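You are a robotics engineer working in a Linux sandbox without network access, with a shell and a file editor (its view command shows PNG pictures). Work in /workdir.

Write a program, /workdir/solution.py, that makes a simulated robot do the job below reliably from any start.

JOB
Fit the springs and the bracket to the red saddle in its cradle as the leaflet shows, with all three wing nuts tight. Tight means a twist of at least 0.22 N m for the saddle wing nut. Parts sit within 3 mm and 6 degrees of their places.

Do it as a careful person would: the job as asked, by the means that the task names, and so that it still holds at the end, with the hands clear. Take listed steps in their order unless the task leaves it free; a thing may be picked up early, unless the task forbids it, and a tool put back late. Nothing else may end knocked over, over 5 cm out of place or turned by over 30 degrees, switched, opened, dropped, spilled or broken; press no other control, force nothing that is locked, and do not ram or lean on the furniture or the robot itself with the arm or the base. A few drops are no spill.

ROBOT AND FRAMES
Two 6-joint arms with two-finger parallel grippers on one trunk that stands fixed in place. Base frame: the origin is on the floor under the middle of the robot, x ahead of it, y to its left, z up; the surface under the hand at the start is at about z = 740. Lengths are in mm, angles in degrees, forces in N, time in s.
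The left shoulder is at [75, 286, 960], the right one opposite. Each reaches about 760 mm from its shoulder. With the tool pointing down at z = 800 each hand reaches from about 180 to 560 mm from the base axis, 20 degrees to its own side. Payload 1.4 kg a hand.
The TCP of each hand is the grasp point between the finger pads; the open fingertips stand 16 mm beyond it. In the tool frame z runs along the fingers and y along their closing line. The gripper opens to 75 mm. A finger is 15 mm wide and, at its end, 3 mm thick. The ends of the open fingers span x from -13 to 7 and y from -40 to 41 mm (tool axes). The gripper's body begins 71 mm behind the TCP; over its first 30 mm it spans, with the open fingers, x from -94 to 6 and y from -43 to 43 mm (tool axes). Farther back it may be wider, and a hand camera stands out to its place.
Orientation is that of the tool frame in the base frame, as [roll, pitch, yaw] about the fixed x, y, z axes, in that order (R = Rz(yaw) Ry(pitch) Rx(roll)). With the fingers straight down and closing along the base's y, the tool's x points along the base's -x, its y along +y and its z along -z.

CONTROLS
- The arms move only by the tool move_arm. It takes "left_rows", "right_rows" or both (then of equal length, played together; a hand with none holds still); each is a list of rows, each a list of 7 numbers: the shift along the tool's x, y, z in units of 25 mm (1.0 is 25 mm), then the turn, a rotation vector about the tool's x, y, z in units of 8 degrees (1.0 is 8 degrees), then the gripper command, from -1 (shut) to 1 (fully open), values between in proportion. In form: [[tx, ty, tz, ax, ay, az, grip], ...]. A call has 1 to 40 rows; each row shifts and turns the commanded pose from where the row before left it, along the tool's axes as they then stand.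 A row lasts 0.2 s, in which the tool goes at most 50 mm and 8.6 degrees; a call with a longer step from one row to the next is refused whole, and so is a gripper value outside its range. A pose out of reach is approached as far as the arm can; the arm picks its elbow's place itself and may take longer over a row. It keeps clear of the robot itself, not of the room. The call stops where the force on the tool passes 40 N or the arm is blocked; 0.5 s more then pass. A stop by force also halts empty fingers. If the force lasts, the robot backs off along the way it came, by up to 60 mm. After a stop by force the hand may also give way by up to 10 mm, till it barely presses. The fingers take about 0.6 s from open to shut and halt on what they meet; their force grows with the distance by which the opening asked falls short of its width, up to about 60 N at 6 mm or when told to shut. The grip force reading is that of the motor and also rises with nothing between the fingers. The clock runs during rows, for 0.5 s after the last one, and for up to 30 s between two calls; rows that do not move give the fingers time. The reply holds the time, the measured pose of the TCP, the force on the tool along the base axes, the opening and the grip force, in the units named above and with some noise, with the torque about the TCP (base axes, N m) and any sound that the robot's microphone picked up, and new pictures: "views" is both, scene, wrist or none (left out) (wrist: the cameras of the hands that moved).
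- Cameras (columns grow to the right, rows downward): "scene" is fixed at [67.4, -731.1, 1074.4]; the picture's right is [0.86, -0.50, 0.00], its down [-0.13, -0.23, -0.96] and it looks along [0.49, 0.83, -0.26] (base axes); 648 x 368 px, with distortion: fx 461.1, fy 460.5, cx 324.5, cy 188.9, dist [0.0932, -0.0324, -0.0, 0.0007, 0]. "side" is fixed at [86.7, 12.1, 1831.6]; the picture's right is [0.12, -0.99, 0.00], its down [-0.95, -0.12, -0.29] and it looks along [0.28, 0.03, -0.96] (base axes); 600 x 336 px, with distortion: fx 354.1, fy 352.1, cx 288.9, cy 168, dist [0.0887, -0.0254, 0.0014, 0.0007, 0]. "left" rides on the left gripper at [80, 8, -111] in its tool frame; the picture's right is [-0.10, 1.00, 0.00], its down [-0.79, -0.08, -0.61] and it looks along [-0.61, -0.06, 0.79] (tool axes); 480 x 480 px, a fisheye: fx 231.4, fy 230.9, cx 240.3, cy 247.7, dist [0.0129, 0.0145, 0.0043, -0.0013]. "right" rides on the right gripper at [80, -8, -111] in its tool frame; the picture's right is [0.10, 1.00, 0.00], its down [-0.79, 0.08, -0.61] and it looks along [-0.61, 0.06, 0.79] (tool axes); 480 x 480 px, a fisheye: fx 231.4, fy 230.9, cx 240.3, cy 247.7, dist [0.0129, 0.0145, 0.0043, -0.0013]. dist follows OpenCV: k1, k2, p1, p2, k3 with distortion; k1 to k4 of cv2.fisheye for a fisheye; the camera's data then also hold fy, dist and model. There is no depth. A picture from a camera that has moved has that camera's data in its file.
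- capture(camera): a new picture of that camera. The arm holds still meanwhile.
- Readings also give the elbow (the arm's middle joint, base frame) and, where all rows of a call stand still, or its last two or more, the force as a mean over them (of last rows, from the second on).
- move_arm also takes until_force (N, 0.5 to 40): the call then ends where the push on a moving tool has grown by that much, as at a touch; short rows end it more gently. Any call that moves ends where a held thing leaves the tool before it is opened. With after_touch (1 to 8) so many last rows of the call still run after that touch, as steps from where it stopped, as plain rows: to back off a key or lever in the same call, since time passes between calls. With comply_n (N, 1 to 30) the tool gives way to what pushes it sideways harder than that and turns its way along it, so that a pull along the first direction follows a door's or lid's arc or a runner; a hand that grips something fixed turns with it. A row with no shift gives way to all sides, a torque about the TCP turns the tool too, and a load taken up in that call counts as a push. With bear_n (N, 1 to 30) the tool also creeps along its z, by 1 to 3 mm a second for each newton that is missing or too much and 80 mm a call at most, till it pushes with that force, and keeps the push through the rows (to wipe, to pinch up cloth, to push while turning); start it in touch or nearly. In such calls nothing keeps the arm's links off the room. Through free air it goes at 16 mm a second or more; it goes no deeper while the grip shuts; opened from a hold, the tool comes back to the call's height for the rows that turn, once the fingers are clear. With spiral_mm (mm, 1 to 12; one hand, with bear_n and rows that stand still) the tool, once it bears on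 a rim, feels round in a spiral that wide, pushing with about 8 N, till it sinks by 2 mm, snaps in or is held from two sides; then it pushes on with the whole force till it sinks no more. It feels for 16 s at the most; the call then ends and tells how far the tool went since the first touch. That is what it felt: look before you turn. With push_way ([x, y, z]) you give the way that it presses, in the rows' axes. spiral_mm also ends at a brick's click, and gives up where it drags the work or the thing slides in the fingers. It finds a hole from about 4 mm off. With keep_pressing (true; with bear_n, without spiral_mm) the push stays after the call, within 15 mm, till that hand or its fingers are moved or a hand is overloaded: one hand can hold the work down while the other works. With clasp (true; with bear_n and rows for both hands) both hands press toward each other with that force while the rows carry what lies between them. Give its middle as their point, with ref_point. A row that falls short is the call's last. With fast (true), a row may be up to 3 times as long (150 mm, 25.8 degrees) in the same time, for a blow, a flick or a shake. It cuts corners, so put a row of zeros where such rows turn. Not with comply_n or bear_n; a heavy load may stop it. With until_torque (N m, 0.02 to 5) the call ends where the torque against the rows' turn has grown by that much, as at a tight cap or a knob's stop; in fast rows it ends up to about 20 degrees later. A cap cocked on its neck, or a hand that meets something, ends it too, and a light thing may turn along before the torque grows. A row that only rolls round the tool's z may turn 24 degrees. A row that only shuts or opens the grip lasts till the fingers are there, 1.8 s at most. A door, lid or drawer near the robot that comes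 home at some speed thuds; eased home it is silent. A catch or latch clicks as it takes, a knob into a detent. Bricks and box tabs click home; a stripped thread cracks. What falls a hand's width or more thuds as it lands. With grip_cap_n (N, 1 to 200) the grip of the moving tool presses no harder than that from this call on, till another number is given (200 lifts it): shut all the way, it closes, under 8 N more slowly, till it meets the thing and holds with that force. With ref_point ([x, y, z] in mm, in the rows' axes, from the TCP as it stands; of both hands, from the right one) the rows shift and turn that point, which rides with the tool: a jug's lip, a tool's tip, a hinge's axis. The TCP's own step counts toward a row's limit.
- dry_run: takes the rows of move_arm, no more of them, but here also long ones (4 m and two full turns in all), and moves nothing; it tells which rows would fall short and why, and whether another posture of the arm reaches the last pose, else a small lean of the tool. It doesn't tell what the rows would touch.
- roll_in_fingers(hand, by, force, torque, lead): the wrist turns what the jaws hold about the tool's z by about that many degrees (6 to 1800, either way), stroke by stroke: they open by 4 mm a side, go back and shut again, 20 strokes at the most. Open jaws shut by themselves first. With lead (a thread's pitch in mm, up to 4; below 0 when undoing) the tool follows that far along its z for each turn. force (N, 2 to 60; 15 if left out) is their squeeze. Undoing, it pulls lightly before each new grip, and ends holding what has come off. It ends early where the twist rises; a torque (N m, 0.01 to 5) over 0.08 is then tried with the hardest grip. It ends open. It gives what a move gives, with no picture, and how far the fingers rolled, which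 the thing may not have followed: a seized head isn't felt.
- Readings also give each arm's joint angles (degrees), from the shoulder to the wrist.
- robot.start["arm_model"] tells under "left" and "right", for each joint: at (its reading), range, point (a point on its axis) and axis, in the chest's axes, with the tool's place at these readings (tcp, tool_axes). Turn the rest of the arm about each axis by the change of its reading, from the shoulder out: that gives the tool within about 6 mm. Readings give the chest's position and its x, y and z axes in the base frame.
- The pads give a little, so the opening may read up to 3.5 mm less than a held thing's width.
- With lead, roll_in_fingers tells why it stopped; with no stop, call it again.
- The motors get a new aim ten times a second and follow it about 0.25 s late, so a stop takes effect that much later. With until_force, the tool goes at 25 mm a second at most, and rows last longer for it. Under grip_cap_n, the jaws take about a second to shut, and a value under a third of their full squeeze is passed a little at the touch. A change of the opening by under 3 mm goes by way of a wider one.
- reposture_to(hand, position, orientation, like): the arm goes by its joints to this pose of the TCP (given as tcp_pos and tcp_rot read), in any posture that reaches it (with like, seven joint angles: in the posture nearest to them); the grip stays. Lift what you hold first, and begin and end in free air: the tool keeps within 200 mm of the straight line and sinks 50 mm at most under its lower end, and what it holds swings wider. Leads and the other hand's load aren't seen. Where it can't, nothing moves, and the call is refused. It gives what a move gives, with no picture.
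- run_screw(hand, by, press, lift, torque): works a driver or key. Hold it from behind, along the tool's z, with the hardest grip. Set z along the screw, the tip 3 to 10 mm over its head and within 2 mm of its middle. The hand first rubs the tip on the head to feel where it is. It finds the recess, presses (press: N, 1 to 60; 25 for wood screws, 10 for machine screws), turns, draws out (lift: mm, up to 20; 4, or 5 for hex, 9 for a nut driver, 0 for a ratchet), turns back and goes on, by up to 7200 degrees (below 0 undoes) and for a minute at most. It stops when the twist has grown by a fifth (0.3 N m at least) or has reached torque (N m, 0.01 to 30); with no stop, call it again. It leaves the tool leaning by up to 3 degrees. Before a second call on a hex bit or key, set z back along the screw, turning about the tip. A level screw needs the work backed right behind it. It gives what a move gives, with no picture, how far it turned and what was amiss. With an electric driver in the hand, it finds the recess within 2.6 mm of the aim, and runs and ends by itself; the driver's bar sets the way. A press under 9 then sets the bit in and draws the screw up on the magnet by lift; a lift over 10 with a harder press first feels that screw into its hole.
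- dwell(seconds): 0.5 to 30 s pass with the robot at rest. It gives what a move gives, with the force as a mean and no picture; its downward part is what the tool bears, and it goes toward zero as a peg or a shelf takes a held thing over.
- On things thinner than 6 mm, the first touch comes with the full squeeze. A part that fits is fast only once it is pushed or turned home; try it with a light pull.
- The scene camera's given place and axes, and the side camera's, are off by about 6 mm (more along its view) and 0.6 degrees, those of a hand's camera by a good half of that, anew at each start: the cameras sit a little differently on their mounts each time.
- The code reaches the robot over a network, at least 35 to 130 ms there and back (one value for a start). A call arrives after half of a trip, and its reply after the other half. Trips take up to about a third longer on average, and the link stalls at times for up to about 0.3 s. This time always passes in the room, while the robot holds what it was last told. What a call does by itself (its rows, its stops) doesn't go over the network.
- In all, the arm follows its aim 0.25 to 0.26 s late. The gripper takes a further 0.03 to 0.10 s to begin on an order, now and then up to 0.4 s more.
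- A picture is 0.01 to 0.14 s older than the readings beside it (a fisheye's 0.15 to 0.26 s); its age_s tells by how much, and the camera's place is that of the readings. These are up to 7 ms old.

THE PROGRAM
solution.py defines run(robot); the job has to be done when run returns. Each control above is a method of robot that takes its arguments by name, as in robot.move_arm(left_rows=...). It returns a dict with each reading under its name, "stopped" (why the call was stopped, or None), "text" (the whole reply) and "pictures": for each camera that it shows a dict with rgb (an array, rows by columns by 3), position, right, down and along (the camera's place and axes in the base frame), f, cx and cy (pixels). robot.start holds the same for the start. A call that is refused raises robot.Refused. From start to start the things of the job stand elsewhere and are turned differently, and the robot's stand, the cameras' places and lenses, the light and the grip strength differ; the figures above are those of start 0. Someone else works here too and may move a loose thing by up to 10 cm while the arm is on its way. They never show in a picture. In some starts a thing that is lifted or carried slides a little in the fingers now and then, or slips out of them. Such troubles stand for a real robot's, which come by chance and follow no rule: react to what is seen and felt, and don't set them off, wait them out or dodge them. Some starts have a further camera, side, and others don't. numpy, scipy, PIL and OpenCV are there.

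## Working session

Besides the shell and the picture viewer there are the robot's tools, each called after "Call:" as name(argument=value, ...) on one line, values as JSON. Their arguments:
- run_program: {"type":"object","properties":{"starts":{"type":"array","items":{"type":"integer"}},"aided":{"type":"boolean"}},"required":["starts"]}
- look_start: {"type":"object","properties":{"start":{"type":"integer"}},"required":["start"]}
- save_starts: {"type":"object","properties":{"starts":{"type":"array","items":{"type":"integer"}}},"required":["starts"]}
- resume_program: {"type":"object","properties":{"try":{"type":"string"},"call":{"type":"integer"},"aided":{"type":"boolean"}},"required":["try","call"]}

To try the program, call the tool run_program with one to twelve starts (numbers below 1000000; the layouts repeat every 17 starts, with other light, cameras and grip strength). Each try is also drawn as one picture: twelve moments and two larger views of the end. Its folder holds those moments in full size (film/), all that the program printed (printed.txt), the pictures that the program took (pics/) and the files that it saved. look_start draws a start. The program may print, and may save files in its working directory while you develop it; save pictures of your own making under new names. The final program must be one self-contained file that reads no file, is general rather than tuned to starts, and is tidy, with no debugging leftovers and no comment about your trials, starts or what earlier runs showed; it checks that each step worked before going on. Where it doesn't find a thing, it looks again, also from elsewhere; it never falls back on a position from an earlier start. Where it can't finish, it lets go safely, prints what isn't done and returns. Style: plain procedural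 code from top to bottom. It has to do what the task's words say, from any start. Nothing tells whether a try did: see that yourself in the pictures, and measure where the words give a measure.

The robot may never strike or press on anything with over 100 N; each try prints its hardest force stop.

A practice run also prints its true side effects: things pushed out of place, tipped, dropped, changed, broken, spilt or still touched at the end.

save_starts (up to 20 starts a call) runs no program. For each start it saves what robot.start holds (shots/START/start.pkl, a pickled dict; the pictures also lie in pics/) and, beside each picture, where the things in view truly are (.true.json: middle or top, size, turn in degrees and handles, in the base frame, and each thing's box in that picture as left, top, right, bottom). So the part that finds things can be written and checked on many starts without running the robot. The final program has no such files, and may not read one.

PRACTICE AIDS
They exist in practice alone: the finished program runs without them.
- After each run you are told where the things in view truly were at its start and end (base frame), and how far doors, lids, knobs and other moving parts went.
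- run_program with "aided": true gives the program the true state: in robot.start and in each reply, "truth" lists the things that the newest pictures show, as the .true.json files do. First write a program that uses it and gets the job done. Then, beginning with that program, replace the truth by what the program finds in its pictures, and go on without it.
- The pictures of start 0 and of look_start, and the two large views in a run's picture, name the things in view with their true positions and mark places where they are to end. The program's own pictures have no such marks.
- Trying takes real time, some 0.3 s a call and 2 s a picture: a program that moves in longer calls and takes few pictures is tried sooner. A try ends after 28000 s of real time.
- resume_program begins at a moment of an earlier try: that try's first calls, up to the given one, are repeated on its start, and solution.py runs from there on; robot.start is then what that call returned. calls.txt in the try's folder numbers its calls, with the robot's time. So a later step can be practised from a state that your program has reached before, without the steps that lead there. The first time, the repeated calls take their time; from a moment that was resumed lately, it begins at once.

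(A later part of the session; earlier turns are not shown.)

Call:
run_program(starts=[282,283,284,285,286,291], aided=true)

```text
start 282: the program ran to its end; ended at 2553 s after 1133 calls; force stops 0; side effects: none; picture: runs/020_start282/film.png
truly, at the start (base frame, mm): rubber pad middle [364.0, -16.0, 755.0], turned -17.0 degrees; saddle washer middle [270.0, -42.0, 750.0], turned -82.0 degrees; rubber pad middle [269.0, -220.0, 746.0], turned -2.0 degrees; saddle washer middle [385.0, -102.0, 750.0], turned -105.0 degrees; rubber pad middle [215.0, -34.0, 753.0], turned 170.0 degrees; saddle washer middle [292.0, -128.0, 754.0], turned -103.0 degrees; coil spring middle [543.0, -197.0, 760.0], turned 118.0 degrees; spring cup middle [209.0, 260.0, 745.0], turned 115.0 degrees; coil spring middle [628.0, -16.0, 760.0], turned -154.0 degrees; spring cup middle [455.0, -67.0, 754.0], turned 21.0 degrees; nose spacer middle [458.0, -207.0, 762.0], turned 45.0 degrees; saddle bracket middle [400.0, 598.0, 777.0], turned -175.0 degrees; saddle wing nut middle [229.0, 87.0, 751.0], turned -59.0 degrees; saddle wing nut middle [392.0, -222.0, 751.0], turned -103.0 degrees; saddle wing nut middle [438.0, -10.0, 760.0], turned -146.0 degrees; red saddle middle [365.0, 239.0, 789.0], turned -90.0 degrees
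truly, at the end (base frame, mm): rubber pad middle [423.0, 304.0, 764.0], turned -157.0 degrees; saddle washer middle [423.0, 304.0, 814.0], turned -178.0 degrees; rubber pad middle [307.0, 302.0, 764.0], turned 139.0 degrees; saddle washer middle [430.0, 277.0, 759.0], turned 111.0 degrees; rubber pad middle [367.0, 119.0, 764.0], turned 124.0 degrees; saddle washer middle [338.0, -53.0, 750.0], turned -136.0 degrees; coil spring middle [422.0, 303.0, 786.0], turned -149.0 degrees; spring cup middle [307.0, 302.0, 804.0], turned 45.0 degrees; coil spring middle [307.0, 302.0, 786.0], turned -153.0 degrees; spring cup middle [423.0, 303.0, 804.0], turned 81.0 degrees; nose spacer middle [367.0, 118.0, 787.0], turned 46.0 degrees; saddle bracket middle [365.0, 211.0, 846.0], turned -89.0 degrees; saddle wing nut middle [389.0, -2.0, 756.0], turned -81.0 degrees; saddle wing nut middle [392.0, -222.0, 751.0], turned -103.0 degrees; saddle wing nut middle [416.0, -4.0, 760.0], turned -136.0 degrees; red saddle middle [366.0, 241.0, 789.0], turned -89.0 degrees

start 283: the program ran to its end; ended at 2654 s after 1175 calls; force stops 0; side effects: none; picture: runs/020_start283/film.png
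truly, at the start (base frame, mm): rubber pad middle [555.0, -81.0, 755.0], turned 175.0 degrees; saddle washer middle [477.0, -107.0, 750.0], turned -123.0 degrees; rubber pad middle [722.0, -176.0, 746.0], turned 129.0 degrees; saddle washer middle [379.0, -126.0, 750.0], turned -110.0 degrees; rubber pad middle [636.0, -255.0, 746.0], turned 92.0 degrees; saddle washer middle [361.0, -175.0, 750.0], turned -75.0 degrees; coil spring middle [555.0, 3.0, 762.0], turned 64.0 degrees; spring cup middle [705.0, -104.0, 745.0], turned 32.0 degrees; coil spring middle [482.0, -244.0, 754.0], turned 1.0 degrees; spring cup middle [546.0, -263.0, 745.0], turned -62.0 degrees; nose spacer middle [584.0, -144.0, 771.0], turned 170.0 degrees; saddle bracket middle [484.0, 554.0, 777.0], turned 1.0 degrees; saddle wing nut middle [460.0, -292.0, 751.0], turned -173.0 degrees; saddle wing nut middle [311.0, -96.0, 751.0], turned -85.0 degrees; saddle wing nut middle [421.0, -252.0, 751.0], turned -1.0 degrees; pedal block middle [445.0, -335.0, 776.0], turned -80.0 degrees
truly, at the end (base frame, mm): rubber pad middle [523.0, 252.0, 764.0], turned 177.0 degrees; saddle washer middle [523.0, 252.0, 814.0], turned -78.0 degrees; rubber pad middle [464.0, 69.0, 764.0], turned -152.0 degrees; saddle washer middle [509.0, 131.0, 759.0], turned -78.0 degrees; rubber pad middle [406.0, 253.0, 764.0], turned 82.0 degrees; saddle washer middle [407.0, 254.0, 814.0], turned 6.0 degrees; coil spring middle [523.0, 252.0, 786.0], turned 6.0 degrees; spring cup middle [406.0, 253.0, 804.0], turned -48.0 degrees; coil spring middle [406.0, 253.0, 786.0], turned -44.0 degrees; spring cup middle [523.0, 252.0, 804.0], turned -85.0 degrees; nose spacer middle [463.0, 68.0, 787.0], turned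 -170.0 degrees; saddle bracket middle [464.0, 161.0, 846.0], turned -90.0 degrees; saddle wing nut middle [460.0, -292.0, 751.0], turned -173.0 degrees; saddle wing nut middle [295.0, -127.0, 748.0], turned -41.0 degrees; saddle wing nut middle [342.0, 466.0, 751.0], turned -29.0 degrees; tail reflector middle [342.0, 660.0, 761.0], turned -90.0 degrees

start 284: the program ran to its end; ended at 1243 s after 484 calls; force stops 0; side effects: seat pad on the floor; picture: runs/020_start284/film.png
truly, at the start (base frame, mm): rubber pad middle [789.0, -252.0, 746.0], turned 135.0 degrees; saddle washer middle [459.0, -221.0, 750.0], turned -86.0 degrees; rubber pad middle [637.0, -261.0, 755.0], turned 137.0 degrees; saddle washer middle [514.0, -317.0, 750.0], turned -61.0 degrees; rubber pad middle [392.0, -430.0, 746.0], turned -55.0 degrees; saddle washer middle [411.0, -317.0, 750.0], turned -60.0 degrees; coil spring middle [782.0, -323.0, 760.0], turned -144.0 degrees; spring cup middle [374.0, -138.0, 745.0], turned 28.0 degrees; coil spring middle [562.0, -260.0, 769.0], turned 100.0 degrees; spring cup middle [622.0, -320.0, 754.0], turned 70.0 degrees; nose spacer middle [413.0, -231.0, 771.0], turned 77.0 degrees; saddle bracket middle [461.0, 347.0, 777.0], turned -117.0 degrees; saddle wing nut middle [465.0, -434.0, 751.0], turned -46.0 degrees; saddle wing nut middle [382.0, -26.0, 751.0], turned -104.0 degrees; saddle wing nut middle [580.0, -406.0, 751.0], turned -167.0 degrees; red saddle middle [515.0, 39.0, 789.0], turned -90.0 degrees
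truly, at the end (base frame, mm): rubber pad middle [456.0, 102.0, 764.0], turned -49.0 degrees; saddle washer middle [459.0, -221.0, 750.0], turned -86.0 degrees; rubber pad middle [573.0, 102.0, 764.0], turned 177.0 degrees; saddle washer middle [514.0, -317.0, 750.0], turned -61.0 degrees; rubber pad middle [723.0, 190.0, 6.0], turned -63.0 degrees; saddle washer middle [411.0, -317.0, 750.0], turned -60.0 degrees; coil spring middle [782.0, -323.0, 760.0], turned -144.0 degrees; spring cup middle [374.0, -138.0, 745.0], turned 28.0 degrees; coil spring middle [562.0, -260.0, 769.0], turned 100.0 degrees; spring cup middle [622.0, -320.0, 754.0], turned 70.0 degrees; nose spacer middle [413.0, -231.0, 771.0], turned 77.0 degrees; saddle bracket middle [461.0, 347.0, 777.0], turned -117.0 degrees; saddle wing nut middle [465.0, -434.0, 751.0], turned -46.0 degrees; saddle wing nut middle [382.0, -26.0, 751.0], turned -104.0 degrees; saddle wing nut middle [580.0, -406.0, 751.0], turned -167.0 degrees; tail reflector middle [392.0, 510.0, 761.0], turned -90.0 degrees
Not done: pad on stud 3, spring on stud 1, spring on stud 2, spacer on stud 3, cup on stud 1, cup on stud 2, bracket on stud 3, washer on stud 1, washer on stud 2, washer on stud 3, nut on stud 1, nut on stud 2, nut on stud 3

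start 285: the program ran to its end; ended at 2549 s after 1123 calls; force stops 0; side effects: none; picture: runs/020_start285/film.png
truly, at the start (base frame, mm): rubber pad middle [556.0, -83.0, 755.0], turned -55.0 degrees; saddle washer middle [413.0, -106.0, 750.0], turned -73.0 degrees; rubber pad middle [362.0, 51.0, 746.0], turned 177.0 degrees; saddle washer middle [410.0, -156.0, 750.0], turned -69.0 degrees; rubber pad middle [717.0, -130.0, 746.0], turned -146.0 degrees; saddle washer middle [534.0, -216.0, 750.0], turned -102.0 degrees; coil spring middle [604.0, -321.0, 760.0], turned 123.0 degrees; spring cup middle [348.0, 125.0, 745.0], turned 162.0 degrees; coil spring middle [756.0, -266.0, 760.0], turned 138.0 degrees; spring cup middle [364.0, -30.0, 745.0], turned 83.0 degrees; nose spacer middle [537.0, -138.0, 771.0], turned 151.0 degrees; saddle bracket middle [474.0, 455.0, 777.0], turned -80.0 degrees; saddle wing nut middle [339.0, -129.0, 751.0], turned 54.0 degrees; saddle wing nut middle [543.0, -299.0, 751.0], turned -36.0 degrees; saddle wing nut middle [378.0, -296.0, 751.0], turned 151.0 degrees; pedal block middle [495.0, -385.0, 776.0], turned -80.0 degrees
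truly, at the end (base frame, mm): rubber pad middle [457.0, 203.0, 764.0], turned -164.0 degrees; saddle washer middle [556.0, 175.0, 759.0], turned -22.0 degrees; rubber pad middle [574.0, 202.0, 764.0], turned -87.0 degrees; saddle washer middle [573.0, 202.0, 814.0], turned -92.0 degrees; rubber pad middle [514.0, 18.0, 764.0], turned -3.0 degrees; saddle washer middle [457.0, 202.0, 814.0], turned 17.0 degrees; coil spring middle [574.0, 202.0, 786.0], turned 4.0 degrees; spring cup middle [574.0, 202.0, 804.0], turned -121.0 degrees; coil spring middle [457.0, 202.0, 786.0], turned 180.0 degrees; spring cup middle [457.0, 203.0, 804.0], turned 112.0 degrees; nose spacer middle [514.0, 18.0, 787.0], turned 124.0 degrees; saddle bracket middle [515.0, 110.0, 846.0], turned -90.0 degrees; saddle wing nut middle [573.0, 202.0, 832.0], turned 131.0 degrees; saddle wing nut middle [524.0, -242.0, 760.0], turned -38.0 degrees; saddle wing nut middle [404.0, -161.0, 757.0], turned -65.0 degrees; pedal block middle [495.0, -385.0, 776.0], turned -80.0 degrees

start 286: the program ran to its end; ended at 1660 s after 714 calls; force stops 0; side effects: none; picture: runs/020_start286/film.png
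truly, at the start (base frame, mm): rubber pad middle [287.0, -217.0, 746.0], turned -35.0 degrees; saddle washer middle [304.0, -12.0, 750.0], turned -100.0 degrees; rubber pad middle [274.0, 190.0, 746.0], turned 142.0 degrees; saddle washer middle [346.0, -2.0, 755.0], turned -88.0 degrees; rubber pad middle [656.0, -29.0, 746.0], turned -153.0 degrees; saddle washer middle [320.0, -86.0, 750.0], turned -116.0 degrees; coil spring middle [613.0, -189.0, 760.0], turned 32.0 degrees; spring cup middle [545.0, -182.0, 745.0], turned -180.0 degrees; coil spring middle [443.0, -220.0, 760.0], turned -121.0 degrees; spring cup middle [388.0, -216.0, 745.0], turned -172.0 degrees; nose spacer middle [524.0, -43.0, 771.0], turned 108.0 degrees; saddle bracket middle [416.0, 566.0, 777.0], turned 177.0 degrees; saddle wing nut middle [414.0, 48.0, 753.0], turned -51.0 degrees; saddle wing nut middle [264.0, 98.0, 751.0], turned -97.0 degrees; saddle wing nut middle [444.0, -46.0, 760.0], turned 145.0 degrees; pedal block middle [395.0, -285.0, 776.0], turned -80.0 degrees
truly, at the end (base frame, mm): rubber pad middle [356.0, 302.0, 764.0], turned 150.0 degrees; saddle washer middle [304.0, -12.0, 750.0], turned -100.0 degrees; rubber pad middle [472.0, 302.0, 764.0], turned -113.0 degrees; saddle washer middle [346.0, -2.0, 755.0], turned -88.0 degrees; rubber pad middle [414.0, 118.0, 764.0], turned -51.0 degrees; saddle washer middle [320.0, -86.0, 750.0], turned -116.0 degrees; coil spring middle [356.0, 301.0, 786.0], turned -64.0 degrees; spring cup middle [296.0, -132.0, 754.0], turned -27.0 degrees; coil spring middle [471.0, 301.0, 786.0], turned 75.0 degrees; spring cup middle [472.0, 302.0, 804.0], turned -94.0 degrees; nose spacer middle [414.0, 119.0, 788.0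], turned 15.0 degrees; saddle bracket middle [416.0, 566.0, 777.0], turned 177.0 degrees; saddle wing nut middle [414.0, 48.0, 753.0], turned -51.0 degrees; saddle wing nut middle [264.0, 98.0, 751.0], turned -97.0 degrees; saddle wing nut middle [444.0, -46.0, 760.0], turned 145.0 degrees; knurled nut middle [440.0, -483.0, 874.0], turned -90.0 degrees
Refused: the rows must be a list of 1 to 40 entries
Not done: cup on stud 2, bracket on stud 3, washer on stud 1, washer on stud 2, washer on stud 3, nut on stud 1, nut on stud 2, nut on stud 3

start 291: the program ran to its end; ended at 2415 s after 984 calls; force stops 0; side effects: none; picture: runs/020_start291/film.png
truly, at the start (base frame, mm): rubber pad middle [368.0, 187.0, 746.0], turned -93.0 degrees; saddle washer middle [548.0, -202.0, 750.0], turned -91.0 degrees; rubber pad middle [592.0, -157.0, 755.0], turned -7.0 degrees; saddle washer middle [504.0, -214.0, 750.0], turned -110.0 degrees; rubber pad middle [553.0, -270.0, 755.0], turned 0.0 degrees; saddle washer middle [495.0, -284.0, 750.0], turned -99.0 degrees; coil spring middle [536.0, -123.0, 769.0], turned -23.0 degrees; spring cup middle [362.0, -83.0, 745.0], turned -46.0 degrees; coil spring middle [482.0, -377.0, 760.0], turned 62.0 degrees; spring cup middle [565.0, -325.0, 746.0], turned -72.0 degrees; nose spacer middle [737.0, -270.0, 762.0], turned -144.0 degrees; saddle bracket middle [578.0, 414.0, 777.0], turned -174.0 degrees; saddle wing nut middle [394.0, -372.0, 751.0], turned 109.0 degrees; saddle wing nut middle [367.0, -334.0, 747.0], turned 152.0 degrees; saddle wing nut middle [344.0, -216.0, 751.0], turned -64.0 degrees; pedal block middle [495.0, -435.0, 776.0], turned -80.0 degrees
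truly, at the end (base frame, mm): rubber pad middle [574.0, 151.0, 764.0], turned 179.0 degrees; saddle washer middle [548.0, -202.0, 750.0], turned -91.0 degrees; rubber pad middle [513.0, -32.0, 764.0], turned -50.0 degrees; saddle washer middle [504.0, -214.0, 750.0], turned -110.0 degrees; rubber pad middle [458.0, 153.0, 764.0], turned 83.0 degrees; saddle washer middle [494.0, -281.0, 750.0], turned -102.0 degrees; coil spring middle [574.0, 151.0, 786.0], turned 0.0 degrees; spring cup middle [574.0, 152.0, 804.0], turned 82.0 degrees; coil spring middle [458.0, 153.0, 786.0], turned -106.0 degrees; spring cup middle [459.0, 153.0, 811.0], turned -70.0 degrees; nose spacer middle [513.0, -32.0, 787.0], turned 108.0 degrees; saddle bracket middle [517.0, 60.0, 848.0], turned -90.0 degrees; saddle wing nut middle [394.0, -372.0, 751.0], turned 109.0 degrees; saddle wing nut middle [367.0, -334.0, 747.0], turned 152.0 degrees; saddle wing nut middle [344.0, -216.0, 751.0], turned -64.0 degrees; tail reflector middle [392.0, 560.0, 761.0], turned -90.0 degrees
Not done: washer on stud 1, washer on stud 2, washer on stud 3, nut on stud 1, nut on stud 2, nut on stud 3
```

```bash
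cd /workdir; for s in 282 283 285; do echo == $s; grep "DROPPED\|LIES\|MISSING\|INJECT\|GAVE\|RAKE\|CLEAR\|CAP\|SEARCH\|END\|FITTED [wn]\|Error\|PLAN [wn]\|found [wn]\|LOOK\|shut" runs/020_start$s/log.txt | awk '/DROPPED/{p=1} p' | sed 's/array(//g;s/  */ /g;s/\.[0-9][0-9]\([] ]\)/\1/g;s/\.\([],]\)/\1/g' | cut -c1-120 | awk '{k=$0; sub(/^[^]]*\]/,"",k); if (k!=l1 && k!=l2 && k!=l3) print; l3=l2; l2=l1; l1=k}' | head -70; done
```

```text
== 282
[452 1050] DROPPED washer 18 of 19
[456 1054] LOOK [421 300 852]
[464 1076] found washer [493 300 753] tilt 68 sup 0 area None
[464 1076] LIES [([270.0, -42.0, 750.0], 0), ([424.0, 303.0, 814.0], 0), ([292.0, -128.0, 754.0], 24)]
[464 1076] MISSING 1 [([424.0, 303.0, 814.0], 0)]
[464 1076] SEARCH washer
[504 1167] found washer [ 294 -128 752] tilt 26 sup 0 area 209.64
[504 1167] found washer [271 -44. 750. ] tilt 0 sup 0 area 170.88
[504 1167] found nut [308 343 769] tilt 66 sup 0 area 166.50
[504 1167] found washer [ 174 -148 749] tilt 88 sup 0 area None
[504 1167] MISSING 2 [424.0, 303.0, 814.0] 0
[504 1167] LOOK [424. 303. 814]
[512 1204] INJECT washer [424 302 813] 2 0 [424.0, 303.0, 814.0] 0
[512 1204] PLAN washer 0 [424 302 813] tilt 2 left grip 7 lean 0 w 22 False 9.27
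[520 1222] shut 19 22 [ 0 -0 0] [-0.6 0.6 2.4]
[525 1227] DROPPED washer 3 of 16
[529 1231] LOOK [401 387 837]
[538 1256] found nut [493 406 751.5 ] tilt 180 sup 0 area 96.31
[538 1256] LIES [([270.0, -42.0, 750.0], 0), ([425.0, 301.0, 821.0], 46), ([292.0, -128.0, 754.0], 24)]
[538 1256] MISSING 1 [([425.0, 301.0, 821.0], 46)]
[538 1256] SEARCH washer
[578 1347] found washer [ 294 -129 752] tilt 27 sup 0 area 211.54
[578 1347] found washer [271 -44 750. ] tilt 0 sup 0 area 174.04
[578 1347] found nut [313 337.5 767] tilt 110 sup 0 area 169.12
[578 1347] found nut [438 -10.5 760.5 ] tilt 0 sup 0 area 122.12
[578 1347] found nut [326.3 360 765] tilt 118 sup 0 area 135.37
[578 1347] found washer [ 178 -116 749] tilt 80 sup 0 area None
[578 1347] MISSING 2 [425.0, 301.0, 821.0] 46
[578 1347] LOOK [425. 301. 821]
[586 1379] INJECT washer [426 299 821] 41 0 [425.0, 301.0, 821.0] 46
[586 1379] PLAN washer 0 [426 299 821] tilt 41 left grip 10 lean 5 w 22 False 3.42
[594 1397] shut 1 22 [ 5.8 -1 6] [ 0.9 -0.3 0.8]
[597 1401] LOOK [426 299 821]
[606 1424] INJECT washer [428 297 822] 85 0 [428.0, 298.0, 823.0] 90
[606 1424] PLAN washer 0 [271 -44 750. ] tilt 0 left grip 4 lean 5 w 22 True 9.00
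[615 1446] shut 19 22 [ 0 -0 -0] [-1. -0.5 3. ]
[658 1532] NOT FITTED washer 0 0 TRUE [-1, 1, 2] z812 t7/0
[684 1577] FITTED washer 0 1 TRUE [-1, 1, 1] z813 t0/0
[684 1577] PLAN washer 1 [ 294 -129 752] tilt 27 right grip 9 lean 0 w 22 False 9.14
[684 1577] LOOK [ 294 -129 752]
[693 1607] found washer [ 294 -129 754] tilt 25 sup 0 area 204.28
[693 1607] PLAN washer 1 [ 294 -129 754] tilt 25 right grip 10 lean -2 w 22 False 9.44
[702 1625] shut 20 22 [ 1 0.8 -0] [-0.7 0.6 1.7]
[707 1632] DROPPED washer 8 of 16
[711 1636] LOOK [351 -41 809]
[720 1665] found washer [328 -92 750. ] tilt 0 sup 0 area 144.81
[720 1665] found nut [438 -10.8 760.5 ] tilt 0 sup 0 area 85.52
[720 1665] LIES [([423.0, 304.0, 814.0], 0), ([430.0, 277.0, 759.0], 180), ([326.0, -91.0, 750.0], 180)]
[720 1665] MISSING 1 [([430.0, 277.0, 759.0], 180)]
[720 1665] SEARCH washer
[758 1751] found washer [327.5 -92 750. ] tilt 0 sup 0 area 229.59
[758 1751] found nut [311 338 765] tilt 118 sup 0 area 172.47
[758 1751] found washer [429 277 759. ] tilt 0 sup 0 area 73.29
[758 1751] PLAN washer 1 [327.5 -92 750. ] tilt 0 left grip 4 lean 5 w 22 True 10.05
[766 1782] shut 0 22 [-1 0 7.2 ] [-0.2 0.7 1.7]
[769 1786] LOOK [327 -91.3 749]
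[779 1822] found washer [327 -92 750. ] tilt 0 sup 0 area 208.72
[779 1822] PLAN washer 1 [327 -92 750. ] tilt 0 left grip 4 lean 5 w 22 True 9.71
[789 1845] shut 1 22 [ 0 -1 0] [-0.1 -0.3 3.2]
[792 1849] LOOK [327 -91.4 749]
[803 1885] INJECT washer [325 -88 758] 86 0 [324.0, -88.0, 759.0] 90
[803 1885] PLAN washer 1 [325 -88 758] tilt 86 right grip 5 lean 0 w 22 False -2.68
[811 1900] shut 20 22 [-0 2 -0] [-0.2 -0.6 2.8]
[815 1906] DROPPED washer 11 of 22
[819 1911] LOOK [347.2 -47 798]
[828 1936] found washer [333 -84.1 749] tilt 2 sup 0 area 143.32
[828 1936] LIES [([423.0, 304.0, 814.0], 0), ([430.0, 277.0, 759.0], 180), ([332.0, -83.0, 750.0], 0)]
[828 1936] PLAN washer 1 [429 277 759. ] tilt 0.00
[828 1936] CLEAR nut [438 -10.8 760.5 ]
[835 1956] shut 39 41 [ 0 0.6 -0] [-1.8 -1.2 -0.4]
== 283
[505 1146] DROPPED washer 14 of 29
[509 1150] LOOK [509.5 196 901]
[517 1173] found washer [511 130 759. ] tilt 0 sup 0 area 172.49
[517 1173] found nut [518 233 765] tilt 117 sup 0 area 53.77
[517 1173] LIES [([477.0, -107.0, 750.0], 0), ([510.0, 131.0, 759.0], 0), ([361.0, -175.0, 750.0], 0)]
[517 1173] PLAN washer 0 [ 478 -107 750. ] tilt 0 right grip 7 lean 0 w 22 False 8.79
[526 1198] shut 19 22 [ 1 -0 -1] [ 0.7 -0.6 4.3]
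[531 1205] DROPPED washer 9 of 12
[535 1211] LOOK [349.2 -70 782]
[544 1241] found washer [347 -72 750. ] tilt 0 sup 0 area 197.98
[544 1241] found nut [276 -70 751.5 ] tilt 0 sup 0 area 46.55
[544 1241] LIES [([346.0, -72.0, 750.0], 0), ([510.0, 131.0, 759.0], 0), ([361.0, -175.0, 750.0], 0)]
[544 1241] PLAN washer 0 [347 -72 750. ] tilt 0 left grip 5 lean 0 w 22 True 9.14
[553 1270] shut 20 22 [ 0 0.4 -0] [ 0.3 -0.6 3.5]
[575 1310] FITTED washer 0 1 TRUE [-1, 0, 1] z813 t0/0
[575 1310] PLAN washer 1 [ 362 -175 750. ] tilt 0 right grip 7 lean 0 w 22 False 8.79
[584 1330] shut 20 22 [ 1 0 -1] [-0.6 0.1 3.3]
[589 1336] DROPPED washer 3 of 7
[593 1341] LOOK [347 -72 781]
[602 1372] found washer [ 362 -118 750. ] tilt 0 sup 0 area 156.86
[602 1372] found nut [276 -71 751.5 ] tilt 0 sup 0 area 47.14
[602 1372] LIES [([524.0, 252.0, 814.0], 0), ([510.0, 131.0, 759.0], 0), ([362.0, -118.0, 750.0], 0)]
[602 1372] PLAN washer 1 [ 362 -118 750. ] tilt 0 left grip 4 lean 5 w 22 True 10.13
[612 1400] shut 19 22 [-0 0.4 -0] [ 0.6 -2.1 4.2]
[617 1408] DROPPED washer 10 of 21
[621 1412] LOOK [384 243 914]
[629 1433] found washer [419 181 759. ] tilt 0 sup 0 area 110.98
[629 1433] LIES [([524.0, 252.0, 814.0], 0), ([510.0, 131.0, 759.0], 0), ([419.0, 181.0, 759.0], 0)]
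[629 1433] PLAN washer 1 [419 181 759. ] tilt 0 left grip -1 lean -17 w 22 True 2.11
[637 1452] shut 19 22 [-1 0.9 -0.2 ] [-0.5 0. 3.4]
[658 1492] FITTED washer 1 1 TRUE [-2, 1, 1] z813 t0/0
[658 1492] PLAN washer 2 [511 130 759. ] tilt 0.00
[658 1492] CLEAR nut [311 -95 749]
[667 1518] shut 40 41 [ 0 0 -3] [-0.5 -0.1 1.3]
[672 1528] DROPPED nut 17 of 19
[676 1533] LOOK [343 -68.5 781.5 ]
[685 1561] found nut [355 -93 755] tilt 114 sup 0 area 282.59
[685 1561] LIES [([524.0, 252.0, 814.0], 0), ([510.0, 131.0, 759.0], 0), ([408.0, 254.0, 814.0], 0)]
[685 1561] PLAN washer 2 [511 130 759. ] tilt 0.00
[685 1561] CLEAR nut [355 -93 755]
[693 1581] shut 40 41 [-0 -1 0] [-0.1 0.8 3.2]
[698 1591] DROPPED nut 21 of 40
[702 1596] LOOK [ 328 -112 795]
[711 1624] found nut [ 289 -126 747] tilt 115 sup 0 area 278.82
[711 1624] LIES [([524.0, 252.0, 814.0], 0), ([510.0, 131.0, 759.0], 0), ([408.0, 254.0, 814.0], 0)]
[711 1624] PLAN washer 2 [511 130 759. ] tilt 0.00
[711 1624] CLEAR nut [ 421 -252 751.5 ]
[718 1644] shut 40 41 [0 0 0] [-0.6 -0.4 0.1]
[727 1662] CLEAR nut [346 -69 760.5 ]
[734 1681] shut 40 41 [-0 -0.3 1] [-0.5 0.8 -0.1]
[743 1693] CLEAR nut [346.7 -70.1 760.5]
[750 1711] shut 40 41 [-0.7 -0.9 0] [-0.1 0. 0.1]
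[759 1723] CLEAR nut [345 -69 760.5 ]
[766 1739] shut 40 41 [-0 -0 -0.6 ] [0.6 0.7 1.6]
[782 1769] shut 40 41 [-0.8 -0 0] [-1.2 -0.8 -0.1]
[791 1780] CLEAR nut [345 -70 760.5 ]
[798 1796] shut 40 41 [0 0 0] [-1.3 0.2 0.7]
[807 1808] CLEAR nut [346 -69 760.5 ]
[814 1825] shut 40 41 [-0.8 -0 -0] [-0.8 0.6 -0.4]
[823 1837] SEARCH washer
[868 1940] found nut [ 295 -126 746] tilt 89 sup 0 area 260.80
[868 1940] found washer [511 131 759. ] tilt 0 sup 0 area 75.21
[868 1940] PLAN washer 2 [511 131 759. ] tilt 0.00
[868 1940] CLEAR nut [346 -70 760.5 ]
[876 1970] shut 40 41 [1 0 0.8 ] [-0.9 -1.1 0.9]
[884 1981] CLEAR nut [345 -69 760.5 ]
[892 1997] shut 40 41 [1 0.5 0] [-0.1 0.3 0. ]
[900 2008] CLEAR nut [346 -69 760.5 ]
[908 2027] shut 40 41 [-0 -0 0] [ 0.2 -0.7 -0.2]
[924 2055] shut 40 41 [-0 -0.1 -0] [0.4 0.3 0.1]
== 285
[447 1032] DROPPED washer 3 of 12
[451 1038] LOOK [387 -51 794]
[460 1066] found nut [ 342 -128 751.5 ] tilt 0 sup 0 area 182.54
[460 1066] found washer [406 -85 750. ] tilt 0 sup 0 area 152.33
[460 1066] found washer [ 412 -155 750. ] tilt 0 sup 0 area 160.27
[460 1066] LIES [([404.0, -86.0, 750.0], 0), ([410.0, -156.0, 750.0], 0), ([534.0, -216.0, 750.0], 0)]
[460 1066] PLAN washer 0 [406 -85 750. ] tilt 0 left grip 4 lean -7 w 22 True 6.67
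[471 1096] shut 20 22 [-0 0 -1] [-0.6 1.1 4.2]
[476 1106] DROPPED washer 13 of 25
[480 1110] LOOK [558 199 957.6 ]
[488 1130] found washer [557 176 759. ] tilt 0 sup 0 area 118.32
[488 1130] LIES [([557.0, 175.0, 759.0], 0), ([410.0, -156.0, 750.0], 0), ([534.0, -216.0, 750.0], 0)]
[488 1130] PLAN washer 0 [ 412 -155 750. ] tilt 0 left grip -1 lean 25 w 22 True 2.98
[498 1153] shut 0 22 [-1 3 -1] [-0.1 0.3 2.9]
[501 1157] LOOK [ 413 -156.7 750]
[512 1196] found washer [ 420.7 -180 750. ] tilt 0 sup 0 area 206.11
[512 1196] PLAN washer 0 [ 420.7 -180 750. ] tilt 0 right grip 7 lean 0 w 22 False 1.30
[521 1221] shut 19 22 [1 1 0] [ 0.3 -0.5 2.7]
[529 1236] PLAN washer 0 [383 -42 741. ] tilt 0 left grip 5 lean -7 w 22 True 7.09
[540 1262] shut 19 22 [ 0 0 -1] [ 0.2 -1. 3.6]
[565 1320] FITTED washer 0 1 TRUE [-1, -1, 1] z813 t0/0
[565 1320] PLAN washer 1 [ 536 -215 750. ] tilt 0 right grip 6 lean 0 w 22 False 6.61
[575 1340] shut 19 22 [1 0 0] [ 0.3 -0.1 1.8]
[579 1349] DROPPED washer 21 of 23
[583 1355] LOOK [385 -41 772.9 ]
[592 1383] found washer [387 -41 741. ] tilt 0 sup 0 area 211.79
[592 1383] found nut [487 27 770] tilt 48 sup 0 area 64.37
[592 1383] LIES [([557.0, 175.0, 759.0], 0), ([574.0, 202.0, 814.0], 0), ([386.0, -41.0, 741.0], 0)]
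[592 1383] PLAN washer 1 [387 -41 741. ] tilt 0 left grip 6 lean 0 w 22 True 10.29
[602 1412] shut 19 22 [ 2 0. -0] [-0.1 -0.1 3.9]
[606 1417] DROPPED washer 3 of 15
[610 1422] LOOK [434 58 829.1 ]
[618 1447] found washer [346 7 751] tilt 88 sup 0 area None
[618 1447] LIES [([557.0, 175.0, 759.0], 0), ([574.0, 202.0, 814.0], 0), ([386.0, -39.0, 741.0], 0)]
[618 1447] MISSING 1 [([386.0, -39.0, 741.0], 0)]
[618 1447] SEARCH washer
[667 1558] found washer [387.6 -38 741. ] tilt 0 sup 0 area 223.68
[667 1558] found washer [328 -75 749.8 ] tilt 84 sup 0 area None
[667 1558] MISSING 2 [557.0, 175.0, 759.0] 0
[667 1558] LOOK [557. 175. 759]
[675 1586] found washer [557 176 759. ] tilt 0 sup 0 area 173.46
[675 1586] PLAN washer 1 [387.6 -38 741. ] tilt 0 left grip 6 lean 0 w 22 True 10.29
[683 1604] shut 19 22 [ 0 -0.2 -1] [0.2 1.3 3.2]
[711 1657] FITTED washer 1 1 TRUE [-1, -2, 1] z813 t0/0
[711 1657] PLAN washer 2 [557 176 759. ] tilt 0.00
[711 1657] CLEAR nut [ 342 -128 751.5 ]
[719 1681] shut 39 41 [0 0 0] [-0.6 -0.7 0.5]
[724 1688] DROPPED nut 5 of 9
[728 1693] LOOK [392 -94 781]
[737 1721] found nut [390 -98 760.5 ] tilt 0 sup 0 area 96.60
[737 1721] LIES [([557.0, 175.0, 759.0], 0), ([574.0, 201.0, 814.0], 0), ([457.0, 202.0, 814.0], 0)]
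[737 1721] PLAN washer 2 [557 176 759. ] tilt 0.00
[737 1721] CLEAR nut [390 -98 760.5 ]
[744 1744] shut 39 41 [ 0 0 -0] [-0.1 -1.2 0.1]
[749 1751] DROPPED nut 3 of 4
[753 1756] LOOK [391 -94 778]
[762 1785] found nut [389 -97 760.5 ] tilt 0 sup 0 area 97.12
[762 1785] LIES [([557.0, 175.0, 759.0], 0), ([574.0, 201.0, 814.0], 0), ([457.0, 202.0, 814.0], 0)]
[762 1785] PLAN washer 2 [557 176 759. ] tilt 0.00
[762 1785] CLEAR nut [389 -97 760.5 ]
[770 1812] shut 39 41 [ 0 0.1 -0] [0.9 0.4 0.7]
[779 1823] CLEAR nut [393.2 -93 760.5 ]
[786 1841] shut 40 41 [-1 -0 0.4 ] [-0.7 -0.6 -0.2]
[795 1852] CLEAR nut [392 -94 760.5 ]
[802 1868] shut 39 41 [-0 -0 0] [-2.4 -0.7 -0.9]
[818 1894] shut 39 41 [ 0 -0 -1] [ 0.6 -0.5 -0.7]
[834 1922] shut 39 41 [ 0 0 -0] [ 0.8 0.3 -0.6]
[843 1933] CLEAR nut [392 -93 760.5 ]
[850 1949] shut 39 41 [ 0 -0 0] [ 1.2 0.8 -0.4]
[859 1961] CLEAR nut [393.1 -94 760.5 ]
```

```bash
cd /workdir; for s in 284 286 291; do echo == $s; grep "DROPPED\|LIES\|MISSING\|INJECT\|GAVE\|RAKE\|CLEAR\|CAP\|FITTED\|Error\|RETRY" runs/020_start$s/log.txt | sed 's/array(//g;s/  */ /g;s/\([0-9][0-9]\)\.[0-9]*/\1/g' | cut -c1-110 | head -62; done; grep -h "END" runs/020*/log.txt
```

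```text
== 284
[76 201] DROPPED pad 32 of 40
[90 240] LIES [([789, -252, 746], 0), ([637, -261, 755], 0), ([567, 70, 764], 180)]
[103 270] DROPPED pad 29 of 37
[116 302] LIES [([789, -252, 746], 0), ([637, -261, 755], 0), ([723, 190, 6.0], 180)]
[116 302] MISSING 1 [([723, 190, 6.0], 180)]
[160 400] MISSING 2 [723, 190, 6.0] 180
[189 489] FITTED pad 0 1.60 TRUE [-1, 0, -1] z758 t0/0
[189 489] RAKE pad [ 793 -252 746 ] [ 3.59 89 30 1.32 -17 -87] [19 8.45 -2.23] tilt 57
[224 569] DROPPED pad 24 of 36
[237 597] LIES [([414, -74, 758], 0), ([573, 102, 764], 0), ([723, 190, 6.0], 180)]
[237 597] MISSING 1 [([723, 190, 6.0], 180)]
[280 700] MISSING 2 [723, 190, 6.0] 180
[349 888] FITTED pad 1 1.85 TRUE [-1, -1, 0] z758 t0/0
[482 1219] GAVE UP pad 2
== 286
[75 191] DROPPED pad 37 of 40
[88 225] LIES [([287, -217, 746], 0), ([413, 315, 764], 0), ([656, -29, 746], 0)]
[101 249] DROPPED pad 5 of 33
[113 274] LIES [([287, -217, 746], 0), ([409, 315, 764], 0), ([656, -29, 746], 0)]
[142 336] FITTED pad 0 1.78 TRUE [-3, -1, -1] z758 t0/0
[155 364] DROPPED pad 12 of 23
[168 393] LIES [([283, -163, 755], 0), ([472, 302, 764], 0), ([656, -29, 746], 0)]
[226 527] FITTED pad 1 1.58 TRUE [-3, -1, 0] z758 t0/0
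[243 560] DROPPED pad 5 of 32
[255 587] LIES [([356, 302, 764], 0), ([472, 302, 764], 0), ([653, -31, 746], 0)]
[304 687] FITTED pad 2 1.83 TRUE [-2, 0, -1] z758 t0/0
[317 719] DROPPED spring 25 of 34
[329 744] LIES [([613, -189, 760], 0), ([295, -134, 769], 0)]
[341 773] DROPPED spring 7 of 24
[354 806] LIES [([613, -189, 760], 0), ([406, -25, 769], 0)]
[384 874] FITTED spring 0 1.75 TRUE [-3, -1, 1] z766 t0/0
[397 901] DROPPED spring 7 of 40
[409 926] LIES [([532, -216, 754], 90), ([471, 301, 786], 0)]
[471 1088] FITTED spring 1 1.92 TRUE [-2, -2, 1] z766 t0/0
[484 1114] DROPPED spacer 12 of 19
[497 1143] LIES [([455, -5.0, 762], 90)]
[566 1314] FITTED spacer 2 2.14 TRUE [-1, 0, 1] z766 t180/0
[591 1373] DROPPED cup 4 of 28
[604 1404] LIES [([545, -182, 745], 0), ([311, -208, 745], 0)]
[620 1443] DROPPED cup 16 of 40
[634 1482] LIES [([545, -182, 745], 0), ([326, -174, 746], 7)]
[691 1612] FITTED cup 0 1.50 TRUE [-3, 0, 1] z799 t0/0
== 291
[78 196] DROPPED pad 15 of 22
[90 222] LIES [([525, 113, 764], 0), ([592, -157, 755], 0), ([553, -270, 755], 0)]
[103 251] DROPPED pad 5 of 14
[115 277] LIES [([545, 140, 764], 0), ([592, -157, 755], 0), ([553, -270, 755], 0)]
[170 399] FITTED pad 0 1.78 TRUE [-2, -2, -1] z758 t0/0
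[183 430] DROPPED pad 6 of 26
[195 455] LIES [([574, 152, 764], 0), ([580, -103, 752], 24), ([553, -270, 755], 0)]
[224 522] FITTED pad 1 1.67 TRUE [-1, -2, 0] z758 t0/0
[232 548] CLEAR spring [ 540 -122 769 ]
[243 576] DROPPED spring 6 of 16
[256 609] LIES [([574, 152, 764], 0), ([580, -103, 752], 24), ([459, 152, 764], 0)]
[313 755] FITTED pad 2 1.01 TRUE [-2, 0, -1] z758 t0/0
[335 828] DROPPED spring 22 of 40
[347 855] LIES [([420, 206, 775], 127), ([482, -377, 760], 0)]
[347 855] MISSING 1 [([420, 206, 775], 127)]
[415 1040] DROPPED spring 15 of 17
[428 1072] LIES [([361, 363, 754], 90), ([482, -377, 760], 0)]
[489 1226] FITTED spring 0 1.56 TRUE [-2, -3, 1] z766 t180/0
[502 1253] DROPPED spring 8 of 40
[514 1282] LIES [([574, 151, 786], 180), ([539, -248, 763], 90)]
[572 1430] FITTED spring 1 1.69 TRUE [-2, -1, 1] z766 t0/0
[585 1456] DROPPED spacer 9 of 20
[598 1491] LIES [([532, -293, 762], 90)]
[662 1655] FITTED spacer 2 1.86 TRUE [-5, -2, 1] z766 t0/0
[675 1688] DROPPED cup 11 of 34
[688 1719] LIES [([434, -13, 757], 0), ([565, -325, 746], 6)]
[703 1754] DROPPED cup 25 of 32
[715 1778] LIES [([521, 113, 763], 0), ([565, -325, 746], 6)]
[751 1854] FITTED cup 0 1.29 TRUE [-1, -2, 1] z799 t0/0
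[773 1908] DROPPED cup 6 of 22
[786 1943] LIES [([574, 151, 804], 0), ([522, -237, 754], 180)]
[933 2299] FITTED cup 1 1.41 TRUE [-1, -2, 8] z806 t180/0
[944 2323] DROPPED bracket 14 of 21
[982 2408] FITTED bracket 2 1.53 TRUE [1, -3, 3] z805 t3/0
[1133 2553] END real 3302 s, pics 260, cpu 374 s, mem 319 MB
[1175 2654] END real 3301 s, pics 267, cpu 332 s, mem 312 MB
[484 1243] END real 1399 s, pics 166, cpu 182 s, mem 317 MB
[1123 2549] END real 3301 s, pics 238, cpu 314 s, mem 320 MB
[713 1660] END real 2011 s, pics 163, cpu 198 s, mem 321 MB
[984 2415] END real 2866 s, pics 238, cpu 320 s, mem 360 MB
```

```bash
cd /workdir; export OMP_NUM_THREADS=1 OPENBLAS_NUM_THREADS=1; awk '{n=substr($1,2)+0} n>=773' runs/020_start291/log.txt | grep -v "saddle\|down \|lifted\|TEXT" | sed 's/  */ /g' | cut -c1-150; awk '{n=substr($1,2)+0} n>=256&&n<=313' runs/020_start291/log.txt | grep -v "saddle\|down \|TEXT" | sed 's/  */ /g' | cut -c1-150 | head -12;  awk '{n=substr($1,2)+0} n>=313&&n<=336' runs/020_start291/log.txt | grep -v "saddle\|down \|TEXT" | sed 's/  */ /g' | cut -c1-150; grep -n "FINGER_SECTIONS =" -A3 src/*.py; grep -n "def pointing" -A5 src/*.py
```

```text
[773 1908] DROPPED cup 6 of 22
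[774 1909] LOST
[777 1913] LOOK [ 507.55 -228.38 798.6 ]
[786 1943] found cup [ 527.88 -236.91 755.13] tilt 179.20 sup 0.46 area 369.39
[786 1943] found washer [ 509.71 -214.05 750. ] tilt 0.00 sup 0.52 area 180.88
[786 1943] LIES [([574.0, 151.0, 804.0], 0), ([522.0, -237.0, 754.0], 180)]
[786 1943] PLAN cup 1 [ 527.88 -236.91 755.13] tilt 179.20 right grip 9.61 lean 0.00 w 31.00 False -30.42
[788 1955] spot cup [-0.55 -0.59 -0.01] [ 0. 0. -0.] sup 0.73 TRUE [-5, 0, -1] z749 t180/179
[794 1963] shut 28.60 31.00 [0.82 0.1 1.21] [-1.3 -0.3 1.5]
[796 1965] spot cup [ 0.51 -0.64 -0.23] [ 0.05 0.45 -0.01] sup 0.53 TRUE [-5, 2, -3] z769 t179/179
[796 1965] SET DOWN cup [ 397.07 -147.84 765.52] [ 23.82 40.1 101.33 33.31 0.42 23.15]
[800 1975] set [ 396.82 -148.51 759.12] 179.05 [ 0. -0.3 4.1]
[803 1979] LOOK [ 396.74 -148.5 754.13]
[812 2008] found cup [ 400.26 -147.16 754. ] tilt 0.00 sup 0.32 area 308.00
[812 2008] found washer [ 512.24 -213.17 750. ] tilt 0.00 sup 0.54 area 102.09
[812 2008] PLAN cup 1 [ 400.26 -147.16 754. ] tilt 0.00 left grip 7.64 lean 20.00 w 31.00 True 12.20
[817 2032] spot cup [-1.71 4.8 -1.59] [ 0. -0. -0.] sup 0.50 
[824 2041] shut 16.40 31.00 [ 1.85 -2.21 7.95] [ 0.5 -0.6 0.9]
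[827 2045] LOOK [ 398.55 -142.36 752.41]
[838 2083] found cup [ 399.87 -150.53 754.27] tilt 178.89 sup 0.49 area 382.22
[838 2083] PLAN cup 1 [ 399.87 -150.53 754.27] tilt 178.89 right grip 8.71 lean 0.00 w 31.00 False -37.33
[840 2094] spot cup [ 0.57 -1.15 -0.03] [0. 0. 0.] sup 0.54 
[846 2102] shut 29.50 31.00 [-0.12 -0.24 -0.47] [-0.9 0. 3.8]
[848 2104] spot cup [ 0.26 -0.39 -0.22] [-1.03 2.01 0. ] sup 0.58 TRUE [-2, 1, -2] z774 t180/179
[848 2104] SET DOWN cup [ 396.34 -147.81 764.72] [ 23.87 40.1 101.57 33.08 0.42 23.2 ]
[851 2110] set [ 397.96 -148.13 759.43] 179.42 [0.1 0.1 3.2]
[854 2114] LOOK [ 397.91 -148.12 754.43]
[864 2144] found cup [ 397.92 -147.67 754.25] tilt 178.76 sup 0.43 area 383.42
[864 2144] found washer [ 513.39 -214.05 750. ] tilt 0.00 sup 0.58 area 103.24
[864 2144] PLAN cup 1 [ 397.92 -147.67 754.25] tilt 178.76 right grip 8.71 lean 0.00 w 31.00 False -43.34
[866 2156] spot cup [ 0.01 -0.98 0.03] [-0. 0. 0.] sup 0.53 TRUE [-3, 1, 0] z749 t180/179
[872 2164] shut 27.40 31.00 [ 0.4 -1.33 -0.18] [-0.9 -0.6 2.7]
[874 2165] spot cup [ 0.27 -0.44 -0.2 ] [0.21 2.29 0.02] sup 0.58 TRUE [-2, 0, -2] z774 t179/178
[874 2165] SET DOWN cup [ 396.46 -147.89 765.15] [ 23.85 40.05 101.53 33.17 0.42 23.18]
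[878 2172] set [ 395.66 -147.27 759.39] 178.46 [-0.5 -0.1 2.8]
[881 2176] LOOK [ 395.57 -147.17 754.39]
[890 2205] found cup [ 396.49 -146.27 754. ] tilt 0.00 sup 0.30 area 317.87
[890 2205] PLAN cup 1 [ 396.49 -146.27 754. ] tilt 0.00 left grip 7.46 lean 17.50 w 31.00 True 12.21
[896 2230] spot cup [-3.1 4.52 -1.54] [ 0. -0. -0.] sup 0.46 TRUE [0, -5, 2] z749 t180/0
[904 2240] shut 27.40 31.00 [-0.42 -0.35 2.18] [-0.5 0.6 1.5]
[907 2244] spot cup [ 1.23 1.16 -0.27] [ 0. 0. -0.] sup 0.45 TRUE [0, -6, 0] z771 t180/1
[907 2244] PUT ON cup 1 4.75 [-18.45 34.64 91.43 41.09 11.55 30.71]
[910 2251] spot cup [ 0.52 -2.04 4.53] [-0. -0. 0.] sup 0.38 TRUE [1, -4, -1] z830 t156/24
[916 2258] landed [ 3.35 -0.74 -3.3 ] [-0.3 -0.5 1.1] trim [ 0.09 0.1 -0.08 -0.16 0.1 0.03]
[917 2265] pulled in [ 0.75 1.18 -3.42] [6.09 3.38 3.7 ] 1.20
[918 2268] level [ 1.69 1.17 -13.59] [-1.9 1. -0.4]
[919 2269] sunk [ -2.07 1.31 -13.92] [ 0.6 -0.3 0.4]
[920 2270] lowered [-1.68 1.5 8.79] [-0.4 0.8 8.5] 27.40
[921 2275] rubbed [-0.62 1. 9.99] [0.5 0.2 4.3] 27.40
[922 2276] lowered [-1.43 1.67 9.11] [-2. 1. 7.5] 27.40
[923 2281] rubbed [-1.23 -0.49 10.29] [-2.1 0.6 3.6] 27.40
[924 2282] lowered [-1.48 1.89 9.15] [-1.3 0.6 5.3] 27.40
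[925 2287] rubbed [-1.49 -0.68 10.09] [-1.2 0. 2.8] 27.40
[933 2299] seat cup [ 0.11 -0.57 0.39] tilt 1.70 sup 0.59 TRUE [-1, -2, 8] z806 t180/0
[933 2299] FITTED cup 1 1.41 TRUE [-1, -2, 8] z806 t180/0
[933 2299] PLAN bracket 2 [600.02 419.77 777. ] tilt 0.00 left grip 10.40 lean 25.00 w 22.40 False 11.40
[935 2307] spot bracket [ 0.32 -0.05 -0.01] [-0. -0. 0.21] sup 0.84 TRUE [0, -3, 0] z740 t0/0
[940 2316] shut 21.30 22.40 [ 0.24 0.52 -0.57] [0.2 0.6 0.8]
[942 2318] spot bracket [0.24 0.11 0.38] [ 0.07 0.32 -0.14] sup 0.83 TRUE [-2, -3, -1] z758 t1/2
[942 2318] SET DOWN bracket [448.44 396.92 773.43] [ 10.18 41.1 97.97 38.87 -22.93 -78.4 ]
[944 2323] DROPPED bracket 14 of 21
[948 2332] set [447.9 402.61 789.68] 0.88 [-4.6 -3.6 24.3]
[951 2339] PLAN bracket 2 [447.9 402.61 777. ] tilt 0.00 left grip 10.20 lean 30.00 w 22.40 True 13.64
[953 2350] spot bracket [ 2.35 -8.5 2.1 ] [-0. 0. -2.23] sup 0.40 TRUE [-3, -1, 4] z740 t3/0
[958 2359] shut 21.10 22.40 [-2.29 -1.52 -2. ] [-0.3 0.1 1.7]
[960 2361] spot bracket [ 2.36 -0.7 1.79] [-2.18 -1.05 -1.67] sup 0.66 TRUE [-3, -1, 1] z768 t3/2
[960 2361] PUT ON bracket 2 3.41 [-23.68 41.69 79.33 33.53 6.73 8.94]
[964 2368] spot bracket [ 0.23 0.37 -0.31] [-0.18 -0.34 -0.33] sup 0.73 TRUE [-5, -2, 2] z836 t14/15
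[969 2375] landed [ 6.45 2.06 -3.57] [-0.2 1.8 -1.6] trim [-0.03 0.28 0.02 -0.17 -0.27 -0.1 ]
[970 2381] pulled in [ -6.44 1.21 -11.25] [ 4.39 3.32 -2.4 ] 0.00
[971 2384] level [ -3.96 3.18 -14.76] [-0.3 -0.6 -2.2]
[972 2385] sunk [ 2.78 1.21 -14.36] [-1.3 -0.4 -2.4]
[974 2394] rear [ 2.01 -0.72 -9.13 2.02 -0.95 -10.29 2.37 -0.83 -8.74] [ 0.4 -1.4 1.6] [0.27 0.27 0.05]
[982 2408] seat bracket [ 1.27 -0.62 1.03] tilt 0.32 sup 0.46 TRUE [1, -3, 3] z805 t3/0
[982 2408] FITTED bracket 2 1.53 TRUE [1, -3, 3] z805 t3/0
[984 2415] LEFT 6
[984 2415] END real 2866 s, pics 238, cpu 320 s, mem 360 MB
[256 609] found spring [ 409.74 -101.74 761.22] tilt 67.73 sup 0.32 area 441.01
[256 609] LIES [([574.0, 152.0, 764.0], 0), ([580.0, -103.0, 752.0], 24), ([459.0, 152.0, 764.0], 0)]
[256 609] PLAN pad 2 [ 584.18 -102.92 752.6 ] tilt 27.61 right grip 9.27 lean 25.00 w 32 False 10.64
[258 634] spot pad [2.35 0.05 0.06] [-0. -0. -0.] sup 0.46 TRUE [-7, 0, -1] z739 t24/28
[264 642] shut 30.80 32 [ 0.63 0.83 -0.81] [-1.7 0.7 2.6]
[265 644] lifted [-0.51 0.34 25.52] [ 0.5 -0.5 -1. ] 30.80
[266 644] spot pad [-0.13 -0.63 -1.09] [0.39 0.14 0.11] sup 0.48 TRUE [-6, 0, -1] z764 t24/28
[266 644] SET DOWN pad [ 424.43 -248.27 764.23] [ 8.53 38.11 105.08 29.18 1.3 7.87]
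[270 654] set [ 425.81 -247.91 752.22] 5.46 [ 0.4 -0.3 5.2]
[273 658] LOOK [ 425.19 -247.95 758.69]
[282 690] found pad [ 425.6 -248.5 755.5] tilt 0.00 sup 0.25 area 500.79
[282 690] found nut [ 401.16 -131.52 770.84] tilt 110.52 sup 0.33 area 194.66
[313 755] seat pad [ 0.3 -0.46 0.47] tilt 5.96 sup 0.45 TRUE [-2, 0, -1] z758 t0/0
[313 755] FITTED pad 2 1.01 TRUE [-2, 0, -1] z758 t0/0
[313 755] PLAN spring 0 [ 409.74 -101.74 761.22] tilt 67.73 left grip 7.95 lean 35.00 w 28 False 8.92
[313 755] LOOK [ 409.74 -101.74 761.22]
[322 786] found spring [ 408.51 -102.38 761.09] tilt 67.10 sup 0.31 area 456.39
[322 786] found nut [ 346.01 -216.28 751.5 ] tilt 0.00 sup 0.70 area 138.30
[322 786] found nut [ 327.9 -120.63 751.5 ] tilt 0.00 sup 0.19 area 43.48
[322 786] PLAN spring 0 [ 408.51 -102.38 761.09] tilt 67.10 left grip 7.85 lean 35.00 w 28 False 8.74
[325 811] spot spring [ 0.65 -0.46 0.24] [0. 0. 0.] sup 0.65 TRUE [-3, 2, 0] z735 t113/67
[331 819] shut 27.00 28 [ 0.09 -0.23 0.55] [-0.3 0.8 0.6]
[332 821] lifted [-1.16 0.61 23.3 ] [ 0.4 -0.6 -1.4] 27.00
[333 821] spot spring [-0.01 -0.11 0.23] [ 0.5 -0.1 0.73] sup 0.57 TRUE [-3, 2, -1] z757 t114/66
[333 821] SET DOWN spring [403.01 312.82 776.36] [ 23.69 41.48 112.54 34.03 34. -79.44]
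[335 828] DROPPED spring 22 of 40
[336 829] LOST
src/20_camera.py:15:FINGER_SECTIONS = [(TIP, 5.6, -6.5, 3.0), (-4, 6.0, -23, 6.4), (-42, 7.0, -55, 19.0), (-60, 8.0, -70, 21.5)]
src/20_camera.py-16-
src/20_camera.py-17-arms = {hand: {"error": USUAL_ERROR.copy(), "slack": 0, "trim": 0, "moves": 0, "opening": FULL_OPENING, "held": None} for hand in HANDS}
src/20_camera.py-18-
src/10_geometry.py:68:def pointing(yaw, tilt, roll=0):
src/10_geometry.py-69-    """Tool axes: fingers down, leaning by tilt toward the heading yaw, then rolled."""
src/10_geometry.py-70-    return rot([0, 0, yaw]) @ rot([0, 180 - tilt, 0]) @ rot([0, 0, roll])
src/10_geometry.py-71-
src/10_geometry.py-72-
src/10_geometry.py-73-# ---------------------------------------------------------------- kinematics
```

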